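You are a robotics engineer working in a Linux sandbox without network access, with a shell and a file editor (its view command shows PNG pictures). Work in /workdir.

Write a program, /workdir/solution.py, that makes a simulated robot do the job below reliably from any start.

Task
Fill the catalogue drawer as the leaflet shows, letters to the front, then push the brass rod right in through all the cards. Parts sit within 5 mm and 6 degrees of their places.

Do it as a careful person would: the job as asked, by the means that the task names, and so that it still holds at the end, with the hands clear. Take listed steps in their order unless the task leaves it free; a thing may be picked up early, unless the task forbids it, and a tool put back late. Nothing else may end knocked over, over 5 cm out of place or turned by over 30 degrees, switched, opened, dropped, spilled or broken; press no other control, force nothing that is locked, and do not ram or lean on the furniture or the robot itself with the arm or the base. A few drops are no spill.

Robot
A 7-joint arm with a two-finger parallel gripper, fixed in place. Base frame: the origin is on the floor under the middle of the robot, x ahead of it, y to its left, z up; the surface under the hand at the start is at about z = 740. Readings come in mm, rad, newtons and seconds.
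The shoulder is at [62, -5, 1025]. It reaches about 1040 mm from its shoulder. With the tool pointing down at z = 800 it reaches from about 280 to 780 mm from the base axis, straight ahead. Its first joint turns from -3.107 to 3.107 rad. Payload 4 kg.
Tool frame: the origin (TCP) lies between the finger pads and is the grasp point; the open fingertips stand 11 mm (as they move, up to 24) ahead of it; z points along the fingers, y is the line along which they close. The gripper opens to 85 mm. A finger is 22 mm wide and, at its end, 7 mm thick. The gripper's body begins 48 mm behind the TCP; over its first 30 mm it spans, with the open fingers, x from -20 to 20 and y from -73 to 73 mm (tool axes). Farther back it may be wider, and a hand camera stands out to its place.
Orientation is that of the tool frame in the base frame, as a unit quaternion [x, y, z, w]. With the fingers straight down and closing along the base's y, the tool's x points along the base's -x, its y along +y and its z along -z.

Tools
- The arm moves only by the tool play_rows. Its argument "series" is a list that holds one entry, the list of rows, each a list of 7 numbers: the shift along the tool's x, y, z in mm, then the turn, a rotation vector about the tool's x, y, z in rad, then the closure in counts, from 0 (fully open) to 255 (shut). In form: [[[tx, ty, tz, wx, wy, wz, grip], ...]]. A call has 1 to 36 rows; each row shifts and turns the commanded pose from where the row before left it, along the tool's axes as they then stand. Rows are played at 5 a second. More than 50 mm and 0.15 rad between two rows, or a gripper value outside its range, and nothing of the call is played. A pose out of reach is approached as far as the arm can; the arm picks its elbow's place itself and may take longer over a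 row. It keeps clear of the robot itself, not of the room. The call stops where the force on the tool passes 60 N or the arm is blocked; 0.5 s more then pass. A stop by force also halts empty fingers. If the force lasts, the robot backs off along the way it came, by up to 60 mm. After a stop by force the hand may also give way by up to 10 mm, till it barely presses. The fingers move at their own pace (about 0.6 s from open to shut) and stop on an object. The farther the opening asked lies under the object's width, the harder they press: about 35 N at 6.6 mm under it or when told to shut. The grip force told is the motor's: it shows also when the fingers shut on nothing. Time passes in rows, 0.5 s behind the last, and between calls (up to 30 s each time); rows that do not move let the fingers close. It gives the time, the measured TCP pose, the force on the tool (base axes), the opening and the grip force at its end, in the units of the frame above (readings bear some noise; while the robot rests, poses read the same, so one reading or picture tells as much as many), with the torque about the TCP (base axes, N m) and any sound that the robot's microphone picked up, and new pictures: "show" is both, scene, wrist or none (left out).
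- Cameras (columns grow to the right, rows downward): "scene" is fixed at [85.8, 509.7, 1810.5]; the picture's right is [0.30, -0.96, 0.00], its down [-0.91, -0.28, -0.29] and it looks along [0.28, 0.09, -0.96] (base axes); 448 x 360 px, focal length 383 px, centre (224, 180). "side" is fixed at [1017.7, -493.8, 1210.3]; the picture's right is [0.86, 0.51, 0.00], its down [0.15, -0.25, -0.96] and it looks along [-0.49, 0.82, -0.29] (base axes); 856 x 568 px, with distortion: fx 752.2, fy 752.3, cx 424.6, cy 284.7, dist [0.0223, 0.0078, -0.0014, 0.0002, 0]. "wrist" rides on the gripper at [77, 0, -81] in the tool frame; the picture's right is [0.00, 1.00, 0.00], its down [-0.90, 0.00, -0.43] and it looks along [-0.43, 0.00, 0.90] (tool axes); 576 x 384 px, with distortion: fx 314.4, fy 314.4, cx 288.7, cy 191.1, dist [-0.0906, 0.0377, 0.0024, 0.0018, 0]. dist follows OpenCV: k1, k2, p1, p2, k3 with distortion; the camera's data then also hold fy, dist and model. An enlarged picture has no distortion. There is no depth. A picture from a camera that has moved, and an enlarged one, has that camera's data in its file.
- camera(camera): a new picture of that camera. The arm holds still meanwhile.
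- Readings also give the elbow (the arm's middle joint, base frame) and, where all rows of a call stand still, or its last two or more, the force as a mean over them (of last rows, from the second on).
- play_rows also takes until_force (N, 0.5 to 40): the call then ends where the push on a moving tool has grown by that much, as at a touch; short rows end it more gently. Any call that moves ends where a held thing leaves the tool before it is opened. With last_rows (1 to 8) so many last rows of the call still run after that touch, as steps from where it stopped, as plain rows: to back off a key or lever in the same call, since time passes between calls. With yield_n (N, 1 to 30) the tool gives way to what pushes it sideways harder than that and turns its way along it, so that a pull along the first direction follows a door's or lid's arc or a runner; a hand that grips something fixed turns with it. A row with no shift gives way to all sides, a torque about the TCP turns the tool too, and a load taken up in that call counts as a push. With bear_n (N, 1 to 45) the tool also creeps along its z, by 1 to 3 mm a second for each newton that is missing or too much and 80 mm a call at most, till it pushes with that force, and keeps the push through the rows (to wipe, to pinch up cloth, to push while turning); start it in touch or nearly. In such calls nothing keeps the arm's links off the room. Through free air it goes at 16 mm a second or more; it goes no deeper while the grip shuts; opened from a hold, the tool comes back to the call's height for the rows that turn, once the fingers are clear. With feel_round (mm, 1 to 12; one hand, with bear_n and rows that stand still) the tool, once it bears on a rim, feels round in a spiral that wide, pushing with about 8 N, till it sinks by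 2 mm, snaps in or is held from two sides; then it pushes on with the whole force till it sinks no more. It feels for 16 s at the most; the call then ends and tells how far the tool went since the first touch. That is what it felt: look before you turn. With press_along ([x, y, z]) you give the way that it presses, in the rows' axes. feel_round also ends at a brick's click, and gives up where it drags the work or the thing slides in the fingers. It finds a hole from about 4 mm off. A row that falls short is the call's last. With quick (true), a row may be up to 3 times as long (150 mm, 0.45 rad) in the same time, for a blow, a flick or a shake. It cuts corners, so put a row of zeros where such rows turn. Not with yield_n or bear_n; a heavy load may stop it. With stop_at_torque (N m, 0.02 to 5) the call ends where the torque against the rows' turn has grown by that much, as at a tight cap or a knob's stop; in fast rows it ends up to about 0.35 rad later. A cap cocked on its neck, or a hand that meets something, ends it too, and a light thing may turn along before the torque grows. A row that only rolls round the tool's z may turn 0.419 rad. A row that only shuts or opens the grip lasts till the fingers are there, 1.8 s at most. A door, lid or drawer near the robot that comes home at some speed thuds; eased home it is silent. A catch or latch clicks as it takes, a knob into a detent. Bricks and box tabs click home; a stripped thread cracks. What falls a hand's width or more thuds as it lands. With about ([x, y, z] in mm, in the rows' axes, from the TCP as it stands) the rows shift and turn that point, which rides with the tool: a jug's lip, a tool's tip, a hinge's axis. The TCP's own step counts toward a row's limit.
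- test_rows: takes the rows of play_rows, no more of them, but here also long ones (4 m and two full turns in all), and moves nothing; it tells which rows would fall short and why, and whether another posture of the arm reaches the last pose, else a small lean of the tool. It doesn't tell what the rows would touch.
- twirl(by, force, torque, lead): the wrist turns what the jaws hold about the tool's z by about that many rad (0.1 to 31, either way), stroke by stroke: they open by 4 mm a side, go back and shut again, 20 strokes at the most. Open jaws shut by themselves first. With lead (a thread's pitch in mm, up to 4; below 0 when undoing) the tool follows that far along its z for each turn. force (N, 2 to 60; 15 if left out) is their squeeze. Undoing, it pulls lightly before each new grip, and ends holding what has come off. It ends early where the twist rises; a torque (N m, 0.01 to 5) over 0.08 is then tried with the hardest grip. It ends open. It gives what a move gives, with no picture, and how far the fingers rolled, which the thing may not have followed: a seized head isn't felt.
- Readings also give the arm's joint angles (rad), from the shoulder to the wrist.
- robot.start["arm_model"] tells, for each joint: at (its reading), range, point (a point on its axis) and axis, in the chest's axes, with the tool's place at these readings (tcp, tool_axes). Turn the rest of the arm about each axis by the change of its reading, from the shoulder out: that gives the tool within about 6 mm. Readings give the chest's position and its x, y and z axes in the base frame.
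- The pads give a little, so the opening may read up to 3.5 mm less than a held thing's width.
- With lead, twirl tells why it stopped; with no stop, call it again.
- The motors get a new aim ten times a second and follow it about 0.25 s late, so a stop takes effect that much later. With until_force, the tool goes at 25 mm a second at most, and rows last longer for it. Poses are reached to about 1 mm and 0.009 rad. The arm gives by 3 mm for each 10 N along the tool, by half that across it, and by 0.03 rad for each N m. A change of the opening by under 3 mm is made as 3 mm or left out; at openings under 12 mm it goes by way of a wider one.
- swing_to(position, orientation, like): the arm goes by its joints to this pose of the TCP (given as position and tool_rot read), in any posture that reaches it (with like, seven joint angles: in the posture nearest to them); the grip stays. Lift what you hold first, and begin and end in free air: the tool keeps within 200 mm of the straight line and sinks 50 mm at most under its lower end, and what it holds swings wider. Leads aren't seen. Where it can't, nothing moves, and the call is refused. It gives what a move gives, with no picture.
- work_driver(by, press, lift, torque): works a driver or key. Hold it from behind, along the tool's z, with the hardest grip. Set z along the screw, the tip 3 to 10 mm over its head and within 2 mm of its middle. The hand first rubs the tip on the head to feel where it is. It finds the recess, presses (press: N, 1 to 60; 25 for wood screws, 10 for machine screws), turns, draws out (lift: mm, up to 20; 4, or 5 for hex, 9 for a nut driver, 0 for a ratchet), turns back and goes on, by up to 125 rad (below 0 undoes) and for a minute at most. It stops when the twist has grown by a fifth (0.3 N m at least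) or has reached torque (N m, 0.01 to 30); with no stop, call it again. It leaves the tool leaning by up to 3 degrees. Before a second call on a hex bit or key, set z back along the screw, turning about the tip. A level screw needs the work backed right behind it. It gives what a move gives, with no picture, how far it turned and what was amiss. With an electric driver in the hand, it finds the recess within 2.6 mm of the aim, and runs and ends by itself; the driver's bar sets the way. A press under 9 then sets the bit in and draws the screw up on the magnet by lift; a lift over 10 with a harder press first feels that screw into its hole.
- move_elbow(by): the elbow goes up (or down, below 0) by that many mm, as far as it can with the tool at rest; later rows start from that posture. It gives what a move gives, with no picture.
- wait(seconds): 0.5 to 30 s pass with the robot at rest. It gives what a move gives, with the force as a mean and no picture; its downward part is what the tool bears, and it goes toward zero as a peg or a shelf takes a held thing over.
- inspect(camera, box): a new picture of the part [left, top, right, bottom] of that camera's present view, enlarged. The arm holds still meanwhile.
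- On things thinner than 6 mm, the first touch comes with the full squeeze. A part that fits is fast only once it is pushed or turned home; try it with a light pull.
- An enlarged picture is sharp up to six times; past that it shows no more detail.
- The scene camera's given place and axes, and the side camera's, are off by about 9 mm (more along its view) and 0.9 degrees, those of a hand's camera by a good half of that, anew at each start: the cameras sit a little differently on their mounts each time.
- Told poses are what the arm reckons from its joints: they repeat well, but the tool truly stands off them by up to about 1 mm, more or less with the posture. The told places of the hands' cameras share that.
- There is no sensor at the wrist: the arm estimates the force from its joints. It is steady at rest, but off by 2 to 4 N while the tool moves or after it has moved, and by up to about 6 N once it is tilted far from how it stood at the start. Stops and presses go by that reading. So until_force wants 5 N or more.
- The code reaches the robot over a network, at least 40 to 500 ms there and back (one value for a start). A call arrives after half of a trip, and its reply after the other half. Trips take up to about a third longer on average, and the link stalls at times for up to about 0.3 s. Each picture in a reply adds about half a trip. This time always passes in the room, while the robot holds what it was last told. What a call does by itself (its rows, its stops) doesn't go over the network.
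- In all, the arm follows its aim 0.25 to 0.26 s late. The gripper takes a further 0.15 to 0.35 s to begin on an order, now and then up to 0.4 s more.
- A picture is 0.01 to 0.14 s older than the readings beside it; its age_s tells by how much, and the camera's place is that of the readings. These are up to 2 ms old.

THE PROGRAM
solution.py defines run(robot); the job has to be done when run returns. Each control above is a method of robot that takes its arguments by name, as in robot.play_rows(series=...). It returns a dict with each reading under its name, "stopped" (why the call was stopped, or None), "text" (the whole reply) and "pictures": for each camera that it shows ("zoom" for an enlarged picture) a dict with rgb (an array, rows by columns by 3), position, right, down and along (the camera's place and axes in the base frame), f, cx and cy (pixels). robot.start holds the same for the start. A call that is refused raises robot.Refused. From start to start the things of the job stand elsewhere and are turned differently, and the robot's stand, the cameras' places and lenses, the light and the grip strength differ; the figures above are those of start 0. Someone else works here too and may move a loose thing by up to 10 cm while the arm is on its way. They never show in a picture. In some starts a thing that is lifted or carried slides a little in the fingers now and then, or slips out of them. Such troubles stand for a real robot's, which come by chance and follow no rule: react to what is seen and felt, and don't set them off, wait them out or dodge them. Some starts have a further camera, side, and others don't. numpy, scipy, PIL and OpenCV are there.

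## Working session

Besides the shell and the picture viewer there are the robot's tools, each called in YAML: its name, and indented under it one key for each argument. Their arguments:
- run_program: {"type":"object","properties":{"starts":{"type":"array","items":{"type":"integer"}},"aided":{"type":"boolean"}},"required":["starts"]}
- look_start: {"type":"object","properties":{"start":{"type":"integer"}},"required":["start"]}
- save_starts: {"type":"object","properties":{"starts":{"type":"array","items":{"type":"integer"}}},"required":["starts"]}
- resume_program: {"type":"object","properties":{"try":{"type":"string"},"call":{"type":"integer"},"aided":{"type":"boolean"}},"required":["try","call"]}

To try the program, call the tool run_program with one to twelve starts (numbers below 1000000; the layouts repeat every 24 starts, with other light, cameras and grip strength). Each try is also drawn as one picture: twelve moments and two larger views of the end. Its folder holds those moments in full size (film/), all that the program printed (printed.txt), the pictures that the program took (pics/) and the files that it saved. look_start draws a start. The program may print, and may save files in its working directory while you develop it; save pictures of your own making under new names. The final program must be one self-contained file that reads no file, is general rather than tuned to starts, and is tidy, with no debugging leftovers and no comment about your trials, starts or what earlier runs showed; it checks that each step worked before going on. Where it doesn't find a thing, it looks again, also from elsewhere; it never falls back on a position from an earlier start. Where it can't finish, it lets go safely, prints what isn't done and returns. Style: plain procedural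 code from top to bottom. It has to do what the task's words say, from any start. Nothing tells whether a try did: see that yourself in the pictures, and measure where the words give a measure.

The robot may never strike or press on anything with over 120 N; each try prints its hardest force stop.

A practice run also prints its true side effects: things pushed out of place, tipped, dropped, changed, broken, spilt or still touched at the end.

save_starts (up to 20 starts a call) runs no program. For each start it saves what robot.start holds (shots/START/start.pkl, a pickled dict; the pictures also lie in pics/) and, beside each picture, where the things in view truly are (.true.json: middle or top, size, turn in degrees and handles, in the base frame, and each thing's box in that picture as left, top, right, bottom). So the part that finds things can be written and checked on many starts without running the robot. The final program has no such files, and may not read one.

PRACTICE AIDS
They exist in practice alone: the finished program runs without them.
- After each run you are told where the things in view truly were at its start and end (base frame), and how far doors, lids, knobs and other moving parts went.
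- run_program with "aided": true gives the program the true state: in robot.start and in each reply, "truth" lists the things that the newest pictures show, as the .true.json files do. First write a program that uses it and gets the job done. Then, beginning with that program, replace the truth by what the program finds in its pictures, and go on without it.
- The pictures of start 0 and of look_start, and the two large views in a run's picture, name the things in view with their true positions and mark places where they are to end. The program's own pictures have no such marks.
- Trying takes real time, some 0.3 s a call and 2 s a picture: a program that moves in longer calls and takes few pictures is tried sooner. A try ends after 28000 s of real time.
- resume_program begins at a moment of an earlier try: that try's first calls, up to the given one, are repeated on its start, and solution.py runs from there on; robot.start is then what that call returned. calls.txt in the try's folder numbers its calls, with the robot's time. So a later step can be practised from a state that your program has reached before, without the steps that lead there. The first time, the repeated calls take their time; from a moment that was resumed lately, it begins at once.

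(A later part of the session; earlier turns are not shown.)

```bash
cd /workdir && cat src/70_job.py; cat dev/dbg.py; cat dev/off.py
```

```text
# ---------------------------------------------------------------- handling

def pick_up(robot, name, grip, opening, width):
    """Look at a thing on the way down to it, and take it. True if it is between the fingers."""
    if not travel(robot, overhead(shifted(chain(things[name], grip), z=-80)), width=opening):
        return False
    if not still_there(snap(robot), name, things):
        return False
    move(robot, raised(chain(things[name], grip), 45))
    if not still_there(snap(robot), name, things):
        return False
    goal = chain(things[name], grip)
    move(robot, raised(goal, 42))
    if not move(robot, goal, step=5, touch=12):
        move(robot, raised(arm["aim"], 1.5))
    if np.linalg.norm(arm["pose"][1] - goal[1]) < 5 and width - 4.5 < jaws(robot, SHUT) < width + 2.5:
        log('  took', name, arm['width'], rel(goal, arm['pose']))  #dbg
        held[name] = inverse(grip)
        del things[name]
        return True
    log('  NOT taken', name, arm['width'])  #dbg
    jaws(robot, opening)
    move(robot, raised(arm["aim"], 50), step=15)
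    return False


def let_go(robot, opening):
    """Open the fingers, note where that leaves the held thing, and rise clear of it."""
    for name in list(held):
        things[name] = chain(arm["pose"], held.pop(name))
    jaws(robot, opening)
    move(robot, raised(arm["aim"], 45), step=15)


def lay_down(robot, opening):
    """Lower what the hand holds, just where it is, until it rests on something, and let go."""
    if held and holding():
        points = np.vstack([finger_points(opening), *(extent(name, held[name]) for name in held)])
        move(robot, raised(arm["aim"], TABLE - at(arm["aim"], points)[:, 2].min()), step=5, touch=8)
    let_go(robot, opening)


def carrying(name, pose):
    """The hand's pose that puts the held thing at this pose."""
    return chain(pose, inverse(held[name]))


def in_drawer(x, y, z, tilt=0.0):
    return chain(things["drawer"], (turn("y", tilt), np.array([x, y, z], float)))


def place_drawer(robot):
    """Turn and shift the empty drawer so that every later step has room and is within reach."""
    for _ in range(4):
        goal, margin = drawer_place()
        present = drawer_margins((things["drawer"][0][None], things["drawer"][1][None]))[0]
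        log('drawer margins', r1(present), r1(margin), r1(radius(goal[1])))  #dbg
        if present > min(margin, 16) - 7:
            return
        grip, route = drawer_plan(goal)
        if pick_up(robot, "drawer", grip, 35, 8):
            lift = route[0][1][2] - TABLE
            if move(robot, raised(arm["aim"], lift), *(carrying("drawer", pose) for pose in route),
                    step=15, swing=5, about=held["drawer"][1]):
                move(robot, raised(arm["aim"], min(0, 25 - lift)), step=15, touch=12)
            lay_down(robot, 35)
        locate_drawer(robot)
    raise Trouble("the drawer could not be brought within reach")


def locate_drawer(robot):
    things["drawer"] = turn("z", bearing(things["drawer"][0][:, 0])), np.r_[things["drawer"][1][:2], TABLE]
    picture = look_at(robot, things["drawer"][1] + 40 * UP, [(180, -5)], 260)[0]
    if not still_there(picture, "drawer", things):
        find(robot, "drawer")


def set_down(robot, name, place, opening):
    """Put the held thing down on the table, to take it in another way. False if it has been dropped."""
    for _ in range(3):
        if not holding():
            break
        place = place or place_aside(name, opening)
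        if travel(robot, carrying(name, raised(place, 45))):
            in_hand(snap(robot), name)
            move(robot, carrying(name, raised(place, 25)), step=10, touch=10)
            move(robot, carrying(name, raised(place, -1)), step=4, touch=8)
            break
        table["tried"].append(place[1])
        place = None
    kept = holding() and same_place(place or things["drawer"], chain(arm["pose"], held[name]))
    log('  set down' if kept else 'ODD dropped', name, r1(arm['pose'][1]), arm['reply']['time'])  #dbg
    if kept:
        let_go(robot, opening)
        things[name] = place
    else:
        lay_down(robot, opening)
    return kept


def aim_over_drawer(robot, name, y):
    """Hold the thing over its place, and find out how it and the drawer lie. False if it cannot go in like that."""
    picture = view_drawer(robot, carrying(name, (np.eye(3), np.array([0, y, PACK_HIGH + 45]))))
    if not picture or not holding() or not in_hand(picture, name):
        return False
    overlay(picture, {**things, **picture['carried']}, name + '_hover', 1)  #dbg
    return carrying(name, things["drawer"])[0][2, 2] < -0.85


def lower_in(robot, name):
    """Lower the held thing into the drawer, one corner first, and let go. True if it went in."""
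    place = place_in_drawer(name)[1][1]
    high, low = (place + 3.5, place + 0.3) if name == "follower" else (place + (18 if stowed else 36),) * 2
    tilt = 5.0
    dip = HALF_WIDE * np.sin(np.radians(tilt))
    for _ in range(3):
        if not aim_over_drawer(robot, name, high):
            break
        way = [in_drawer(-1.5, high, FLOOR + PACK_HIGH + 14, tilt), in_drawer(-1.5, high, RIM + dip + 14, tilt),
               in_drawer(-1.5, low, RIM + dip + 4, tilt), in_drawer(-1.5, low, RIM + dip - 4, tilt),
               in_drawer(1.2, low, RIM - dip + 3, tilt), in_drawer(1.0, low, RIM - dip - 3, tilt),
               in_drawer(0, low + 0.5, RIM - 20)]
        way = [carrying(name, pose) for pose in way]
        move(robot, way[0], step=15)
        move(robot, *way[1:], step=4, touch=10)
        for _ in range(3):
            if not holding() or not in_hand(snap(robot), name):
                break
            R, (_, _, height) = chain(inverse(things["drawer"]), chain(arm["pose"], held[name]))
            log('  lowered', name, height < RIM - 12, rel(things['drawer'], chain(arm['pose'], held[name])), r1(arm['force']))  #dbg
            if height + HALF_WIDE * abs(R[2, 0]) > RIM - 10:
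                break
            if move(robot, carrying(name, in_drawer(0, low + 0.5, FLOOR - 0.5)), step=4, touch=10) or height < FLOOR + 4:
                let_go(robot, 29 if name in PACKS else 32)
                things[name] = in_drawer(0, low, FLOOR)
                return True
        move(robot, raised(arm["aim"], 50), step=10)
    return False


def gap_before(robot, name):
    """Look into the drawer: how far the thing stands behind its place, or None if it does not stand there."""
    relative = chain(inverse(things["drawer"]), things[name])
    picture = view_drawer(robot, viewpoint(relative[1] + 60 * UP, -90, 22, 215), 50)
    things[name] = chain(things["drawer"], relative)
    there = picture and still_there(picture, name, things)
    picture and overlay(picture, things, name + '_in', 1)  #dbg
    log('  stands', name, there, rel(chain(things['drawer'], place_in_drawer(name)), things[name]))  #dbg
    side, gap, _ = local(things["drawer"], things[name][1]) - place_in_drawer(name)[1]
    return gap if there and gap > -4 and abs(side) < 4 else None


def push_forward(robot, name, gap):
    """Slide a pack up to the one before it: low down, where there is room for that, so that it does not tip."""
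    back = place_in_drawer(name)[1][1] + PACK_THICK / 2
    last = name == list(PACKS)[-1]

    def hand(face, lift=0.0):
        pose = grip_pose(hand_axes(0), (0, face + 12.5, FLOOR + 44), 0, 0) if last else push_pose(face, 10)
        return chain(things["drawer"], raised(pose, lift))

    if not travel(robot, hand(back + gap + 4, 90 - 40 * last), width=0 if last else 50):
        return
    if move(robot, hand(back + gap + 4), step=5, touch=12):
        move(robot, hand(back - 1.5), step=3)
        move(robot, hand(back + 5), step=10)
    move(robot, raised(arm["aim"], 100), step=25)


def seat(robot, name):
    """Close the gap before a thing in the drawer. True if it stands in its place."""
    for _ in range(4):
        gap = gap_before(robot, name)
        if gap is None:
            return False
        if gap < 1.8 or name == "follower":
            origin = place_in_drawer(name)[1].repeat(2)
            SHAPES["drawer"]["boxes"] += [tuple(box + origin) for box in SHAPES[name]["boxes"]]
            stowed.append(name)
            del things[name]
            return True
        push_forward(robot, name, gap)
        things[name] = chain(things["drawer"], place_in_drawer(name))
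    raise Trouble(f"the {name} does not slide into its place")


def stow(robot, name):
    """Bring a pack or the follower to its place in the drawer."""
    if name not in things:
        find(robot, name)
    for _ in range(12):
        grip, opening, width, rest = choose_grip(name)
        if pick_up(robot, name, grip, opening, width):
            move(robot, raised(arm["aim"], 25), step=10)
            if rest or not lower_in(robot, name):
                if set_down(robot, name, rest, opening):
                    continue
            elif seat(robot, name):
                return
        find(robot, name)
    raise Trouble(f"the {name} could not be put in its place")


def resistance(before):
    """By how much the push back from the drawer has grown since the earlier reading."""
    return (before - arm["force"]) @ things["drawer"][0][:, 1]


def slide_back(robot):
    """Push the filled drawer away from the table's edge, so that the rod is handled over the table."""
    room = distance_from(relief_with(without("drawer")) > TABLE + 1)
    body = lattice(np.linspace(-75.5, 75.5, 9), [-40, 0, 50, BACK_OUT], [0])
    R = hand_axes(-90, -10)

    def hand(far, lift=0.0):
        return chain(things["drawer"], (R, np.array([0, FRONT_OUT + far, 12 + lift]) - R @ [11, 0, tip_ahead(85)]))

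    far = 0
    while (far < 200 and not table["free"][cell_of(at(things["drawer"], [0, far - 330, 0]))]
           and room[cell_of(at(things["drawer"], body + (far + 5) * BACK))].min() > 8
           and room[cell_of(at(things["drawer"], [[x, far + 130, 0] for x in (-70, 0, 70)]))].min() > 4):
        far += 5
    log('slide back', far)  #dbg
    if far > 15 and travel(robot, hand(-12, 110), width=85):
        if move(robot, hand(-12, 30), step=20) and move(robot, hand(-12), step=5, touch=12):
            move(robot, hand(far), step=5, touch=15)
            move(robot, shifted(arm["aim"], x=-12), step=6)
        move(robot, raised(arm["aim"], 110), step=25)
        things["drawer"] = shifted(things["drawer"], y=far)
    locate_drawer(robot)


def start_rod(robot):
    """Lead the held rod's tip through the drawer's front and the first packs, and let go. True if it went in."""
    def hand(depth, lift=0.0):
        return carrying("rod", chain(things["drawer"], raised(rod_at(depth), lift)))

    for offset in (0, -2.5, 2.5, 0, -5, 5):
        picture = view_drawer(robot, carrying("rod", raised(rod_at(25), 150)))
        if not picture or not holding():
            break
        overlay(picture, {**things, **picture['carried']}, 'rod_high', 1)  #dbg
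        if not move(robot, hand(-14, 125), hand(-14, 40), step=20) or not move(robot, hand(-14, 12), step=5, touch=12):
            break
        if not rod_in_hand(robot) or at(hand(0), CAMERA_FOOT)[2] < TABLE + FRONT_HIGH + 2:
            break
        move(robot, hand(-14, offset), hand(-5, offset), step=5, touch=12)
        free = arm["force"]
        move(robot, hand(11, offset), step=4, touch=12)
        log('  rod entry', offset, r1(resistance(free)))  #dbg
        if not holding():
            break
        if resistance(free) < 3:
            for depth in (30, 48, 66):
                move(robot, hand(depth, offset / 2), step=4, touch=12)
                log('  rod at', depth, r1(resistance(free)))  #dbg
            let_go(robot, 28)
            return True
        move(robot, hand(-14, offset), step=8)
    log('ODD rod laid down', holding())  #dbg
    lay_down(robot, 28)
    return False


def rod_depth(robot, expected):
    """Look at the drawer's front: how far the rod is in, or None if it does not stick in the hole."""
    target = np.array([0, FRONT_OUT - min(60, ROD_HOME - expected), 30])
    picture = view_drawer(robot, viewpoint(target, -90, -12, 290), 85)
    if not picture:
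        return None
    scene = {**things, "rod": chain(things["drawer"], rod_at(expected))}
    slide_to_knob([picture], scene, np.arange(10, ROD_HOME + 3, 0.5) - expected)
    overlay(picture, scene, 'rod_in', 1)  #dbg
    depth = local(things["drawer"], scene["rod"][1])[1] + ROD_HALF - FRONT_OUT
    log('  rod depth', r1(depth), knob_contrast(picture, scene, [0]))  #dbg
    return depth if colour_error([picture], "rod", scene) < 4 else None


def push_rod(robot, depth):
    """Push the rod on by its knob until the drawer begins to slide along."""
    def hand(depth, lift=0.0):
        return chain(things["drawer"], raised(knob_push(depth), lift))

    if not travel(robot, hand(depth - 8, 110), width=0) or not move(robot, hand(depth - 8, 35), step=20):
        return
    if move(robot, hand(depth - 8), step=5, touch=12):
        free = arm["force"]
        for depth in np.linspace(depth, ROD_HOME + 5, 2 + int((ROD_HOME - depth) / 25))[1:]:
            move(robot, hand(depth), step=4, touch=15)
            log('  rod pushed', r1(depth), r1(resistance(free)))  #dbg
            if resistance(free) > 3.5:
                break
        move(robot, hand(depth - 15), step=10)
    move(robot, raised(arm["aim"], 110), step=25)


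def thread_rod(robot):
    """Push the rod right in, through all the cards."""
    slide_back(robot)
    for _ in range(6):
        find(robot, "rod")
        if not pick_up(robot, "rod", rod_grip(things["rod"][1][2] < BOARD + 11), 26, 5):
            continue
        move(robot, raised(arm["aim"], 25), step=8)
        if not start_rod(robot):
            continue
        last_seen = things.pop("rod")
        depth = rod_depth(robot, 66)
        for _ in range(4):
            if depth is None:
                break
            push_rod(robot, depth)
            depth = rod_depth(robot, ROD_HOME)
            if depth is not None and depth > ROD_HOME - 3.5:
                stowed.append("rod")
                return
        things["rod"] = last_seen
    raise Trouble("the rod could not be pushed home")


def give_up(robot):
    """Lower what the hand holds until it rests, let go and rise."""
    try:
        lay_down(robot, arm["width"] + 12)
        move(robot, overhead(raised(arm["aim"], 40)))
    except robot.Refused as refusal:
        print("The hand could not be withdrawn:", refusal)


def run(robot):
    note(robot.start)
    wrist, fixed = robot.start["pictures"]["wrist"], robot.start["pictures"]["scene"]
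    arm.update(grip=0.0, frame=wrist["rgb"].shape[1::-1], focal=wrist["f"])
    along = np.array(fixed["along"])
    table["bearing"] = azimuth(fixed["position"] + along * (TABLE - fixed["position"][2]) / along[2])
    try:
        take_stock(robot)
        place_drawer(robot)
        for name in [*PACKS, "follower"]:
            save_state(name)  #dbg
            stow(robot, name)
        save_state('rod')  #dbg
        thread_rod(robot)
        print("The drawer is filled and the rod is home.")
    except (Trouble, robot.Refused) as trouble:
        give_up(robot)
        print(f"Stopped: {trouble}. Not in place:", ", ".join(name for name in [*PACKS, "follower", "rod"]
                                                              if name not in stowed))

# ---- dev only
import pickle as _pk
_N=[0]
def log(*a):
    s=f"[{len(_LOG)}] "+' '.join(map(str,a)); open('log.txt','a').write(s+'\n') if 'loadrun' not in globals() else print(s)
    if 'NOT' in s: print(s[:60])
def r1(x,n=1): return np.round(x,n).tolist()
def rel(a,b):
    R,p=chain(inverse(a),b); return r1(p),r1(np.degrees(Rotation.from_matrix(R).as_rotvec()))
def overlay(pic,scene,tag,k=1.5):
    im=cv2.resize(np.clip(pic['image'],0,255).astype(np.uint8),None,fx=k,fy=k,interpolation=cv2.INTER_CUBIC)
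    for n in scene:
        P,_,_=outline(n,scene[n],eye(pic)[1]); P=P[visible(pic,P,scene)]
        for u in project(pic,P): cv2.circle(im,tuple(int(v) for v in (u+.5)*k),1,(0,255,255),-1)
    _N[0]+=1; cv2.imwrite(f'ov{_N[0]:03d}_{tag}.png',im[:,:,::-1])
def flat_pose(x,y,z,yaw): return turn("z",yaw),np.array([x,y,z],float)
def truth_of(reply):
    out={}
    for t in reply.get('truth',[]):
        n=t['name']; c=np.array(t['centre'])
        n={'catalogue drawer':'drawer','follower block':'follower','brass rod':'rod'}.get(n,n.replace(' card pack',''))
        if n in PACKS or n=='drawer' or (n=='follower' and t['tilt']==0):
            out[n]=flat_pose(c[0],c[1],t['foot_top_z'][0],t['yaw'])
    return out
def side(robot,P,z,cam='side'):
    c=robot.start['pictures'].get(cam) or robot.camera(camera=cam)['pictures'][cam]; H,W=c['rgb'].shape[:2]
    d=np.array(P)-c['position']; u=c['cx']+c['f']*(d@c['right'])/(d@c['along']); v=c['cy']+c['f']*(d@c['down'])/(d@c['along'])
    u=np.clip(u,W/2/z,W-W/2/z); v=np.clip(v,H/2/z,H-H/2/z)
    return robot.inspect(camera=cam,box=[float(x) for x in(u-W/2/z,v-H/2/z,u+W/2/z,v+H/2/z)])
_LOG=[]
_snap0=snap
def snap(robot,*a,**k):
    class W:
        def inspect(s,**kk): r=robot.inspect(**kk); s.truth=r.get('truth'); return r
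    w=W(); p=_snap0(w,*a,**k); q=dict(p); q['truth']=w.truth; q['stowed']=list(stowed); q['time']=arm['reply']['time']; q['image']=np.clip(p['image']+.5,0,255).astype(np.uint8); q['things']=dict(things); q['mount']=mount.copy()
    import sys; q['by']=sys._getframe(1).f_code.co_name
    _LOG.append(1); _pk.dump(q,open(f'snap{len(_LOG):03d}.pkl','wb')); return p
def swivel(reply):
    w=at(arm['pose'],[0,0,-WRIST_BACK])-SHOULDER; e=np.array(reply['elbow'])-SHOULDER; u=w/np.linalg.norm(w); e=e-u*(e@u); up=UP-u*u[2]
    return round(float(np.degrees(np.arctan2(np.cross(up,e)@u,up@e))))
_note0=note; _CALLS=[0]; _TRACE=[]
def note(reply):
    _note0(reply); _TRACE.append(f"{reply['time']:.1f} sw {swivel(reply)} st {stretch(arm['pose']):.0f} q {r1(reply['joint angles'],2)} p {r1(arm['pose'][1],0)} w {reply['width']} F {r1(arm['force'])} {reply['stopped'] or ''} {reply.get('sound') or ''}")
    open('trace.txt','a').write(_TRACE[-1]+'\n'); arm['reply']={k:v for k,v in reply.items() if k not in('pictures','truth')}; return reply
def save_state(tag):
    _pk.dump(dict(things=things,mount=mount,table=table,stowed=stowed,boxes=SHAPES['drawer']['boxes'],arm=arm,held=held),open(f'state_{tag}.pkl','wb')); log('STATE',tag,'time',arm['reply']['time'])
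def load_state(robot,blob):
    import base64,zlib
    s=_pk.loads(zlib.decompress(base64.b64decode(blob))); things.update(s['things']); mount[:]=s['mount']; table.update(s['table']); stowed[:]=s['stowed']; SHAPES['drawer']['boxes']=s['boxes']; arm.update(s['arm']); held.update(s['held'])
import glob,pickle,sys,os
import numpy as np
_src=''.join(open(f).read() for f in sorted(glob.glob('/workdir/src/*.py')))
exec(_src)
_d=open('/workdir/dev/dbg.py').read(); exec(_d[:_d.index('_LOG=[]')])
def loadrun(r):
    out=[]
    for f in sorted(glob.glob(glob.glob(f'/workdir/runs/{r}*')[0]+'/snap*.pkl')):
        p=pickle.load(open(f,'rb')); p['image']=p['image'].astype(np.float32); p.setdefault('carried',{}); out.append(p)
    return out
def drawn(pic,scene,k=1.0):
    im=cv2.resize(np.clip(pic['image'],0,255).astype(np.uint8),None,fx=k,fy=k,interpolation=cv2.INTER_CUBIC)
    for n in scene:
        P,_,_=outline(n,scene[n],eye(pic)[1]); P=P[visible(pic,P,scene)]
        for u in project(pic,P): cv2.circle(im,tuple(int(v) for v in (u+.5)*k),1,(0,255,255),-1)
    return im
def sheet(ims,cols,f='/workdir/pics/a.png'):
    H=max(i.shape[0] for i in ims);W=max(i.shape[1] for i in ims); M=np.zeros((-(-len(ims)//cols)*H,cols*W,3),np.uint8)
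    for k,i in enumerate(ims): M[k//cols*H:k//cols*H+i.shape[0],k%cols*W:k%cols*W+i.shape[1]]=np.clip(i,0,255)
    cv2.imwrite(f,M[:,:,::-1])
def rect(pic,pose,o,u,v,U,V,k=4,grid=10,gain=1):
    a,b=np.meshgrid(np.arange(U[0],U[1],1/k)+.5/k,np.arange(V[1],V[0],-1/k)-.5/k)
    P=at(pose,np.array(o)+a[...,None]*np.array(u)+b[...,None]*np.array(v))
    im=np.clip(colours_at(pic,project(pic,P))*gain,0,255).astype(np.uint8).copy()
    for x in range(int(np.ceil(U[0]/grid))*grid,int(U[1]),grid):
        for y in range(int(np.ceil(V[0]/grid))*grid,int(V[1]),grid):
            cv2.circle(im,(int((x-U[0])*k),int((V[1]-y)*k)),1 if x and y else 2,(0,255,255),-1)
    return im
def loadstart(s):
    r=f"{'013' if s<12 else '014'}_start{s}"; d=f'/workdir/runs/{r}'
    out=[]
    for f in sorted(glob.glob(d+'/snap*.pkl')):
        p=pickle.load(open(f,'rb')); p['image']=p['image'].astype(np.float32); p.setdefault('carried',{}); out.append(p)
    return out,pickle.load(open(d+'/truth.pkl','rb'))
def true_scene(T,s=None):
    out=truth_of({'truth':T.values()}); r=T['brass rod']; out['rod']=flat_pose(*r['centre'],r['yaw'])
    f=T['follower block']
    if f['tilt']:
        R=turn('z',f['yaw'])@turn('x',90 if s in (17,21) else -90); out['follower']=(R,np.array(f['centre'])-50*R[:,2])
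    return out
_LOG=[]
def plot(x,ys,lo,hi,W=520,H=300):
    im=np.full((H,W,3),255,np.uint8); X=lambda v:(np.array(v)-x[0])/(x[-1]-x[0])*(W-1); Y=lambda v:(hi-np.array(v))/(hi-lo)*(H-1)
    for g in range(int(np.ceil(x[0])),int(x[-1])+1): cv2.line(im,(int(X(g)),0),(int(X(g)),H),(220,220,220))
    for y,c in ys: cv2.polylines(im,[np.int32(np.c_[X(x),Y(y)])],False,c)
    cv2.putText(im,f'{lo}..{hi}',(3,12),0,.4,(0,0,0)); return im
_BOX0=list(SHAPES['drawer']['boxes'])
def restore(p):
    mount[:]=p['mount']; things.clear(); things.update(p['things']); stowed[:]=p['stowed']; held.clear()
    for n,q in p['carried'].items(): held[n]=chain(inverse(p['tool']),q)
    arm['pose']=arm['aim']=p['tool']; arm['width']=p['width']
    SHAPES['drawer']['boxes']=_BOX0+[tuple(b+place_in_drawer(n)[1].repeat(2)) for n in stowed if n!='rod' for b in SHAPES[n]['boxes']]
```

```bash
cd /workdir && ls runs | tail -15; grep -n -A70 "STATE follower" runs/025_start62/log.txt | cut -c1-220 | head -110
```

```text
024_start48
024_start54
024_start57
025_start49
025_start50
025_start51
025_start52
025_start53
025_start55
025_start56
025_start58
025_start59
025_start60
025_start61
025_start62
106:[47] STATE follower time 466.6
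107-[52]   wide follower False [(0.84, [146.0, 745.0, 755.0]), (0.73, [119.0, 809.0, 755.0]), (0.39, [597.0, 342.0, 755.0])]
108-[55]   near follower False [(0.89, [146.0, 746.0, 755.0], 23.0), (0.74, [119.0, 810.0, 755.0], -157.0), (0.37, [145.0, 821.0, 755.0], -157.0)]
109-[55]   grip follower cost 6.7 22.3 inf open 85.0 lean 35.0 rest ([412.0, 686.0, 802.0], [0.5, -0.9, 0.0])
110-[56]   there follower [0.69, 0.69] (0.78, 90, 0.7) ([0.3, 0.0, -0.3], [-0.0, -0.0, 0.0])
111-[57]   there follower [0.17, 0.21] (0.33, 22, 2.3) ([-19.7, 0.0, 2.4], [-0.0, -3.2, -0.0])
112-[60]   near follower False [(0.85, [86.0, 720.0, 755.0], 26.0), (0.71, [55.0, 783.0, 755.0], -154.0), (0.36, [341.0, 639.0, 767.0], 128.0)]
113-[60]   grip follower cost 6.3 22.7 inf open 85.0 lean 30.0 rest ([412.0, 686.0, 802.0], [0.5, -0.9, 0.0])
114-[61]   there follower [0.88, 0.88] (0.97, 113, 0.8) ([0.3, 0.0, -0.1], [-0.0, 0.1, 0.0])
115-[62]   there follower [0.84, 0.84] (0.97, 77, 0.6) ([-0.1, 0.0, 0.3], [-0.0, -0.0, 0.0])
116-[62]   took follower 70.1 ([0.9, 0.3, 0.3], [0.1, -0.0, -0.1])
117-[63]   in hand follower 0.79 ([0.8, -0.3, 0.5], [0.0, -0.0, -0.0])
118-[63]   set down follower [422.9, 652.3, 849.2] 620.6
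119-[63]   grip follower cost 2.3 7.7 inf open 58.0 lean 45.0 rest ([465.0, 621.0, 740.0], [0.0, 0.0, 1.0])
120-[64]   there follower [0.83, 0.83] (0.93, 97, 0.1) ([0.0, 0.9, 0.2], [0.1, 0.0, -0.0])
121-[65]   there follower [0.74, 0.74] (0.93, 48, 12.0) ([0.0, 0.0, -0.3], [-0.1, -0.0, 0.0])
122-[65]   took follower 30.0 ([0.7, 0.2, -0.2], [-0.2, 0.1, 0.1])
123-[66]   in hand follower 0.76 ([0.8, 1.7, -0.1], [-0.0, -0.1, -0.1])
124-[66]   set down follower [471.4, 611.6, 809.2] 658.0
125-[66]   grip follower cost 0.4 0.3 0.3 open 45.0 lean 10.0 rest None
126-[67]   there follower [0.73, 0.73] (0.82, 97, 0.4) ([-1.5, -0.7, -0.0], [0.0, -0.0, -0.0])
127-[68]   there follower [0.77, 0.77] (0.87, 93, 0.2) ([0.0, -0.3, -0.0], [0.0, -0.0, 0.1])
128-[68]   took follower 22.1 ([-0.2, -0.0, 0.7], [-0.1, -0.0, 0.0])
129-[69]   there drawer [0.55, 0.54] (0.69, 45, 12.0) ([-0.8, -4.4, -0.0], [-0.0, -0.0, -1.0])
130-[69]   in hand follower 0.77 ([0.7, -1.2, -0.2], [-0.1, -0.1, -0.1])
131-[69]    move short stopped in row 7: the force on the tool changed by as much as was asked; the commanded pose now lies on the row's line, as far along as the tool got ([-4.2, 1.0, -46.5], [-0.1, -2.4, 156.1]) [1.4, 
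132-[70]   in hand follower 0.48 ([2.5, -1.7, 1.2], [-1.0, -0.3, 0.5])
133-[70]   lowered follower False ([1.5, 69.7, 84.1], [-0.7, 4.3, 0.6]) [1.4, 2.4, -0.4]
134-[70]    move short None ([-1.5, -2.6, 19.6], [-0.4, 0.2, 0.1]) [0.5, 2.9, -0.4] [1.04, 1.19, 1.52, 0.51, -1.42, 2.05, -3.06]
135-[71]   there drawer [0.45, 0.55] (0.68, 49, 12.0) ([1.0, -3.3, -0.0], [-0.0, 0.0, 0.2])
136-[71]   in hand follower 0.5 ([-1.0, -0.4, -2.1], [-0.1, 0.0, 0.4])
137-[71]    move short stopped in row 8: the force on the tool changed by as much as was asked; the commanded pose now lies on the row's line, as far along as the tool got ([4.2, -4.6, -50.6], [-4.3, -0.3, -0.9]) [2.1, 2
138-[72]   in hand follower 0.41 ([0.8, -0.3, -0.3], [-0.0, -0.2, -0.1])
139-[72]   lowered follower False ([-2.4, 71.2, 80.4], [0.4, 4.2, 0.1]) [2.1, 2.7, 2.1]
140-[73]   there drawer [0.5, 0.58] (0.69, 65, 12.0) ([-0.4, -7.7, -0.0], [0.0, -0.0, -0.3])
141-[73]   in hand follower 0.46 ([0.3, -2.0, 2.3], [-1.3, 0.1, 1.5])
142-[73]    move short stopped in row 7: the force on the tool changed by as much as was asked; the commanded pose now lies on the row's line, as far along as the tool got ([3.9, -7.8, -53.3], [-4.6, 0.1, -0.6]) [1.9, 2.
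143-[74]   in hand follower 0.55 ([0.5, -0.0, 0.4], [-0.0, -0.1, 0.5])
144-[74]   lowered follower False ([0.3, 70.1, 83.8], [0.1, 4.6, 0.6]) [1.9, 2.2, 0.7]
145-[75]   in hand follower 0.53 ([-1.4, 0.5, 0.1], [-0.0, 0.1, -0.2])
146-[75]   set down follower [507.5, 549.8, 844.7] 730.8
147-[75]   grip follower cost 0.2 0.0 0.0 open 45.0 lean 5.0 rest None
148-[76]   there follower [0.79, 0.79] (0.88, 103, 0.1) ([-1.7, 1.6, -0.0], [0.0, 0.0, -0.3])
149-[77]   there follower [0.8, 0.8] (0.9, 99, 0.1) ([0.1, -0.1, -0.0], [0.0, 0.0, 0.1])
150-[77]   took follower 22.1 ([0.1, -0.3, 0.7], [0.1, -0.1, 0.1])
151-[78]   there drawer [0.54, 0.51] (0.65, 45, 12.0) ([-0.1, -1.3, 0.0], [0.0, -0.0, 0.1])
152-[78]   in hand follower 0.73 ([-0.1, -1.3, -0.0], [-0.1, 0.0, 0.3])
153-[78]    move short stopped in row 7: the force on the tool changed by as much as was asked; the commanded pose now lies on the row's line, as far along as the tool got ([1.5, -7.2, -52.9], [-5.0, 0.0, -0.4]) [1.1, 1.
154-[79]   in hand follower 0.29 ([1.2, 0.4, -3.1], [0.4, -0.2, -1.0])
155-[80]   there drawer [0.6, 0.4] (0.47, 69, 12.0) ([-0.1, -0.7, -0.0], [-0.0, -0.0, -0.1])
156-[80]   in hand follower 0.27 ([1.5, 1.2, -4.1], [1.0, -0.3, -1.2])
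157-[81]   in hand follower 0.49 ([1.4, 0.9, 0.1], [0.1, -0.2, -0.1])
158-[81]   set down follower [516.5, 503.8, 844.5] 774.5
159-[81]   grip follower cost 0.0 0.0 0.0 open 45.0 lean 5.0 rest None
160-[82]   there follower [0.81, 0.81] (0.9, 106, 0.3) ([-1.9, 0.5, -0.0], [0.0, -0.0, -0.3])
161-[83]   there follower [0.85, 0.85] (0.95, 103, 0.2) ([0.1, -0.0, -0.0], [0.0, 0.0, 0.1])
162-[83]   took follower 22.1 ([0.1, 0.0, -0.3], [0.1, 0.1, 0.1])
163-[84]   there drawer [0.5, 0.49] (0.57, 76, 12.0) ([0.3, -1.4, -0.0], [-0.0, 0.0, -0.3])
164-[84]   in hand follower 0.66 ([0.2, -1.7, -0.9], [-0.1, -0.0, -0.1])
165-[84]    move short stopped in row 8: the force on the tool changed by as much as was asked; the commanded pose now lies on the row's line, as far along as the tool got ([1.0, -4.1, -51.8], [-4.8, -0.6, -0.6]) [1.4, 2
166-[85]   in hand follower 0.32 ([1.1, 3.1, -5.4], [2.0, -0.2, -1.2])
167-[86]   there drawer [0.66, 0.67] (0.79, 68, 12.0) ([-0.2, -1.3, -0.0], [-0.0, -0.0, 0.2])
168-[86]   in hand follower 0.26 ([-0.8, 36.6, -17.5], [21.8, 0.3, 0.9])
169-[87]   in hand follower 0.52 ([1.0, 0.8, -0.2], [0.0, -0.1, -0.2])
170-[87]   set down follower [516.2, 503.7, 845.6] 816.6
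171-[87]   grip follower cost 0.0 0.0 0.0 open 45.0 lean 5.0 rest None
172-[88]   there follower [0.81, 0.81] (0.9, 106, 0.3) ([-1.6, 0.1, -0.0], [0.0, -0.0, -0.2])
173-[89]   there follower [0.84, 0.84] (0.94, 102, 0.2) ([-0.0, 0.2, -0.0], [0.0, 0.0, -0.1])
174-[89]   took follower 22.1 ([-0.2, -0.5, 0.0], [-0.3, 0.0, 0.1])
175-[90]   there drawer [0.64, 0.53] (0.61, 81, 12.0) ([-0.3, -1.3, -0.0], [-0.0, -0.0, 0.0])
176-[90]   in hand follower 0.71 ([1.0, -1.5, -0.5], [-0.1, -0.1, 0.1])
```

```bash
cd /workdir && cat dev/show.py; cat dev/an.py; grep -B3 -A3 "stands grey" runs/025_start*/log.txt | grep "stands" | cut -c1-200
```

```text
exec(open('dev/off.py').read())
ims=[]; k_=float(os.environ.get('K',.6)); cols=int(os.environ.get('C',3))
for a in sys.argv[1:]:
    r,ks=a.split(':')
    for k in ks.split(','):
        p=pickle.load(open(glob.glob(f'runs/{r.replace("/","_start")}/snap{int(k):03d}.pkl')[0],'rb')); p['image']=p['image'].astype(np.float32); restore(p)
        im=drawn(p,{} if os.environ.get('BARE') else {**things,**p['carried']},k_); cv2.putText(im,f"{r[-2:]}:{k} {p['by']} w{p['width']}",(3,12),0,.4,(255,255,255)); ims.append(im)
sheet(ims,cols)
import sys,re,glob,ast
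for pat in sys.argv[1:]:
  for d in sorted(glob.glob(f'/workdir/runs/{pat}*')):
    print('==',d.split('/')[-1]); n=0
    for l in open(d+'/log.txt'):
        l=l.rstrip(); t=l.split(); k=t[1]; show=False
        if k=='in':
            w=float(t[4]); s,r=ast.literal_eval(l[l.index('(['):]); show=w<.42 or max(map(abs,s))>3.5 or max(map(abs,r))>3
        elif k=='there':
            w=max(ast.literal_eval(l[l.index('[',2):l.index(']',8)+1])); s,r=ast.literal_eval(l[l.rindex('(['):]); show=w<.45 or max(map(abs,s))>7
        elif k=='lowered': show=t[3]=='False'
        elif k in('near','wide','NOT','swing'): show=True; l=l[:120]
        elif k=='move': show=True; l=re.sub(r'stopped in row (\d+): (.{30}).*?\(\[',r'row \1 \2 ([',l)[:130]
        elif k=='grip': show='rest None' not in l or float(t[t.index('lean')+1])>25
        elif k=='stock': show=(ast.literal_eval(l[l.index('[',2):]) or [(0,)])[0][0]<.6; l=l[:110]
        elif k=='rod' and t[2] in('entry','at'): show=abs(float(t[-1]))>2.9
        elif k=='rod' and t[2]=='depth': show=not(60<float(t[3])<70 or float(t[3])>185.5)
        elif k=='rod' and t[2]=='tip': show=max(map(abs,ast.literal_eval(l[l.index('[',2):l.index(']',8)+1])))>1.6
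        elif k=='ODD': show=True
        if show and n<int(__import__('os').environ.get('N',14)): print(' ',re.sub(r'\s+',' ',l).replace('.0,',',').replace('.0]',']')); n+=1
runs/025_start49/log.txt:[46]   stands grey True ([-1.1, 17.3, 0.0], [0.0, 0.0, 0.1])
runs/025_start49/log.txt:[47]   stands grey True ([-1.0, 1.3, 0.0], [-0.0, 0.0, -0.0])
runs/025_start50/log.txt:[50]   stands grey True ([-1.1, 18.1, -0.0], [-0.0, 0.0, -0.1])
runs/025_start50/log.txt:[51]   stands grey True ([-0.9, 1.8, -0.0], [-0.0, 0.0, -0.0])
runs/025_start50/log.txt:[52]   stands grey True ([-1.0, 1.8, 0.0], [-0.0, 0.0, 0.0])
runs/025_start51/log.txt:[46]   stands grey True ([-0.2, 19.0, -0.0], [-0.0, -0.0, -0.6])
runs/025_start51/log.txt:[47]   stands grey True ([0.3, 0.6, -0.0], [-0.0, -0.0, -0.0])
runs/025_start53/log.txt:[46]   stands grey True ([-0.6, 17.4, -0.0], [-0.0, -0.0, -0.5])
runs/025_start53/log.txt:[47]   stands grey True ([-0.9, 1.4, -0.0], [-0.0, -0.0, 0.1])
runs/025_start55/log.txt:[46]   stands grey True ([-0.2, 18.3, -0.0], [-0.0, -0.0, 0.2])
runs/025_start55/log.txt:[47]   stands grey True ([-0.3, 1.2, -0.0], [-0.0, -0.0, 0.0])
runs/025_start56/log.txt:[51]   stands grey True ([-0.8, 18.0, -0.0], [-0.0, -0.0, 0.0])
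runs/025_start56/log.txt:[52]   stands grey True ([-1.1, 0.6, -0.0], [-0.0, -0.0, -0.5])
runs/025_start58/log.txt:[46]   stands grey True ([1.2, 17.8, -0.0], [-0.0, 0.0, 0.6])
runs/025_start58/log.txt:[47]   stands grey True ([1.3, 1.2, 0.0], [-0.0, 0.0, 0.1])
runs/025_start59/log.txt:[46]   stands grey True ([0.4, 17.9, -0.0], [-0.0, 0.0, -0.3])
runs/025_start59/log.txt:[47]   stands grey True ([0.4, 0.9, -0.0], [-0.0, -0.0, 0.0])
runs/025_start60/log.txt:[46]   stands grey True ([-1.0, 18.3, -0.0], [-0.0, -0.0, -0.2])
runs/025_start60/log.txt:[47]   stands grey True ([-1.2, 1.0, 0.0], [-0.0, -0.0, 0.0])
runs/025_start61/log.txt:[46]   stands grey True ([-0.8, 18.8, -0.0], [-0.0, 0.0, 0.3])
runs/025_start61/log.txt:[47]   stands grey True ([-1.0, 1.0, -0.0], [-0.0, -0.0, -0.0])
runs/025_start62/log.txt:[46]   stands grey True ([0.4, 19.0, -0.0], [-0.0, -0.0, -0.4])
runs/025_start62/log.txt:[47]   stands grey True ([0.5, 1.6, -0.0], [-0.0, 0.0, -0.0])
```

```bash
cd /workdir && K=0.9 C=3 python dev/show.py 025/62:47,69,70,78,79,85; sed -n 176,230p runs/025_start62/log.txt | cut -c1-150 | grep -v "there\|took\|grip"; grep -h "lowered follower\|stands follower" runs/025_start*/log.txt | cut -c1-130
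```

```text
[90]   in hand follower 0.71 ([1.0, -1.5, -0.5], [-0.1, -0.1, 0.1])
[90]    move short stopped in row 7: the force on the tool changed by as much as was asked; the commanded pose now lies on the row's line, as far alon
[91]   in hand follower 0.32 ([-0.6, 5.4, -6.3], [3.3, 0.1, 0.2])
[92]   in hand follower 0.55 ([2.5, 0.4, 0.2], [0.0, -0.3, 0.7])
[92]    move short stopped in row 7: the force on the tool changed by as much as was asked; the commanded pose now lies on the row's line, as far alon
[93]   in hand follower 0.46 ([0.7, -0.5, 1.1], [-0.2, -0.1, 0.6])
[93]   lowered follower False ([-1.0, 70.6, 83.9], [-0.1, 4.6, 0.7]) [0.6, 3.5, 1.8]
[94]   in hand follower 0.58 ([-0.4, -0.1, -0.2], [-0.0, -0.1, -0.4])
[94]    move short stopped in row 7: the force on the tool changed by as much as was asked; the commanded pose now lies on the row's line, as far alon
[95]   in hand follower 0.52 ([0.4, -0.4, 0.2], [-0.0, -0.1, 0.5])
[95]   lowered follower False ([-0.3, 69.5, 83.9], [0.2, 4.7, 0.3]) [2.8, 1.6, 2.1]
[96]   in hand follower 0.54 ([-2.2, 1.2, -0.1], [0.1, 0.1, -0.4])
[96]   set down follower [515.2, 504.9, 843.9] 872.7
[99]   in hand follower 0.75 ([0.7, -1.4, -0.6], [-0.1, -0.1, 0.1])
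[99]    move short stopped in row 8: the force on the tool changed by as much as was asked; the commanded pose now lies on the row's line, as far alon
[100]   in hand follower 0.34 ([0.4, 3.6, -5.5], [2.1, -0.1, -1.0])
[101]   in hand follower 0.35 ([1.4, -0.3, -1.1], [-0.2, -0.2, -0.2])
[101]    move short stopped in row 8: the force on the tool changed by as much as was asked; the commanded pose now lies on the row's line, as far alo
[102]   in hand follower 0.41 ([1.0, -0.0, -0.2], [0.0, -0.3, -0.6])
[102]   lowered follower False ([-2.8, 71.7, 80.6], [0.4, 4.4, -0.5]) [0.3, 2.8, 1.6]
[103]   in hand follower 0.51 ([0.7, -1.2, 1.9], [-0.9, -0.1, 0.5])
[103]    move short stopped in row 7: the force on the tool changed by as much as was asked; the commanded pose now lies on the row's line, as far alo
[104]   in hand follower 0.5 ([0.5, -0.0, 0.5], [0.0, -0.1, 0.4])
[104]   lowered follower False ([-0.6, 71.0, 83.6], [0.0, 4.6, 0.3]) [1.2, 1.5, 1.1]
[105]   in hand follower 0.54 ([-2.3, 0.9, 0.1], [0.0, 0.1, -0.5])
[105]   set down follower [515.9, 505.4, 845.4] 928.0
[108]   in hand follower 0.67 ([-0.1, -1.5, -0.8], [-0.1, -0.0, 0.0])
[108]    move short stopped in row 7: the force on the tool changed by as much as was asked; the commanded pose now lies on the row's line, as far alo
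[109]   in hand follower 0.35 ([0.8, -7.1, 4.2], [-4.5, 0.0, 1.7])
[110]   in hand follower 0.32 ([0.5, 38.8, -18.0], [23.0, -0.0, 0.0])
[111]   in hand follower 0.52 ([1.3, 0.8, 0.1], [0.0, -0.2, -0.3])
[111]   set down follower [515.6, 505.5, 846.7] 969.3
[114]   in hand follower 0.69 ([0.3, -1.5, -0.6], [-0.1, -0.1, -0.2])
[114]    move short stopped in row 7: the force on the tool changed by as much as was asked; the commanded pose now lies on the row's line, as far alo
[115]   in hand follower 0.32 ([0.9, -7.9, 4.6], [-4.8, -0.0, 2.2])
[51]   lowered follower True ([-0.4, 67.3, 28.5], [0.2, 0.2, 0.3]) [0.3, -0.6, -1.6]
[52]   stands follower True ([-0.2, 0.6, -0.0], [0.0, 0.0, -0.3])
[85]   lowered follower True ([-0.2, 67.4, 29.8], [-0.2, -0.1, 0.0]) [3.0, 0.0, 0.0]
[86]   stands follower True ([0.4, 2.4, -0.0], [0.0, -0.0, 0.2])
[51]   lowered follower True ([0.3, 66.6, 30.2], [-0.1, 0.2, -0.2]) [0.9, 0.2, -1.5]
[52]   stands follower True ([0.7, 1.3, -0.0], [0.0, -0.0, -0.2])
[51]   lowered follower True ([-2.1, 66.2, 28.2], [-1.4, 1.3, 0.1]) [0.9, -2.1, -0.7]
[52]   stands follower True ([0.5, 1.0, -0.0], [0.0, -0.0, -0.1])
[51]   lowered follower True ([0.5, 67.1, 30.1], [-0.1, -0.0, -0.3]) [-1.0, 0.3, -0.9]
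[52]   stands follower True ([-0.5, 0.5, -0.0], [0.0, 0.0, 0.3])
[58]   lowered follower False ([-0.1, 92.0, 96.3], [13.2, 1.6, 0.2]) [0.9, 1.4, -2.2]
[60]   lowered follower False ([26.0, -4.7, 114.2], [1.0, 1.4, 0.1]) [1.0, 2.4, -3.1]
[51]   lowered follower True ([-0.3, 70.0, 30.0], [1.8, -0.1, 0.2]) [2.8, 0.3, -1.5]
[52]   stands follower True ([0.1, 0.3, 0.0], [0.0, 0.0, -0.6])
[79]   lowered follower True ([0.2, 71.6, 30.0], [2.0, -0.2, -1.5]) [0.3, 0.0, -2.1]
[80]   stands follower True ([-0.8, -0.2, 0.0], [0.0, -0.0, -0.4])
[70]   lowered follower False ([1.5, 69.7, 84.1], [-0.7, 4.3, 0.6]) [1.4, 2.4, -0.4]
[72]   lowered follower False ([-2.4, 71.2, 80.4], [0.4, 4.2, 0.1]) [2.1, 2.7, 2.1]
[74]   lowered follower False ([0.3, 70.1, 83.8], [0.1, 4.6, 0.6]) [1.9, 2.2, 0.7]
[93]   lowered follower False ([-1.0, 70.6, 83.9], [-0.1, 4.6, 0.7]) [0.6, 3.5, 1.8]
[95]   lowered follower False ([-0.3, 69.5, 83.9], [0.2, 4.7, 0.3]) [2.8, 1.6, 2.1]
[102]   lowered follower False ([-2.8, 71.7, 80.6], [0.4, 4.4, -0.5]) [0.3, 2.8, 1.6]
[104]   lowered follower False ([-0.6, 71.0, 83.6], [0.0, 4.6, 0.3]) [1.2, 1.5, 1.1]
[121]   lowered follower False ([-0.3, 70.5, 82.3], [-0.0, 4.9, -1.0]) [0.8, 2.5, 1.4]
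[123]   lowered follower False ([-1.3, 71.7, 82.7], [0.5, 4.3, 0.9]) [1.9, 1.5, 1.7]
[125]   lowered follower False ([-1.4, 70.5, 83.8], [0.1, 4.6, 0.7]) [0.6, 2.7, 3.4]
[144]   lowered follower False ([-0.5, 67.9, 92.2], [2.7, 3.4, 0.8]) [1.7, 2.3, -0.5]
[146]   lowered follower True ([-2.4, 60.9, 29.7], [-4.0, 0.4, 0.9]) [0.1, 2.3, -0.7]
[147]   stands follower True ([0.9, -0.3, -0.0], [-0.0, -0.0, -0.1])
```

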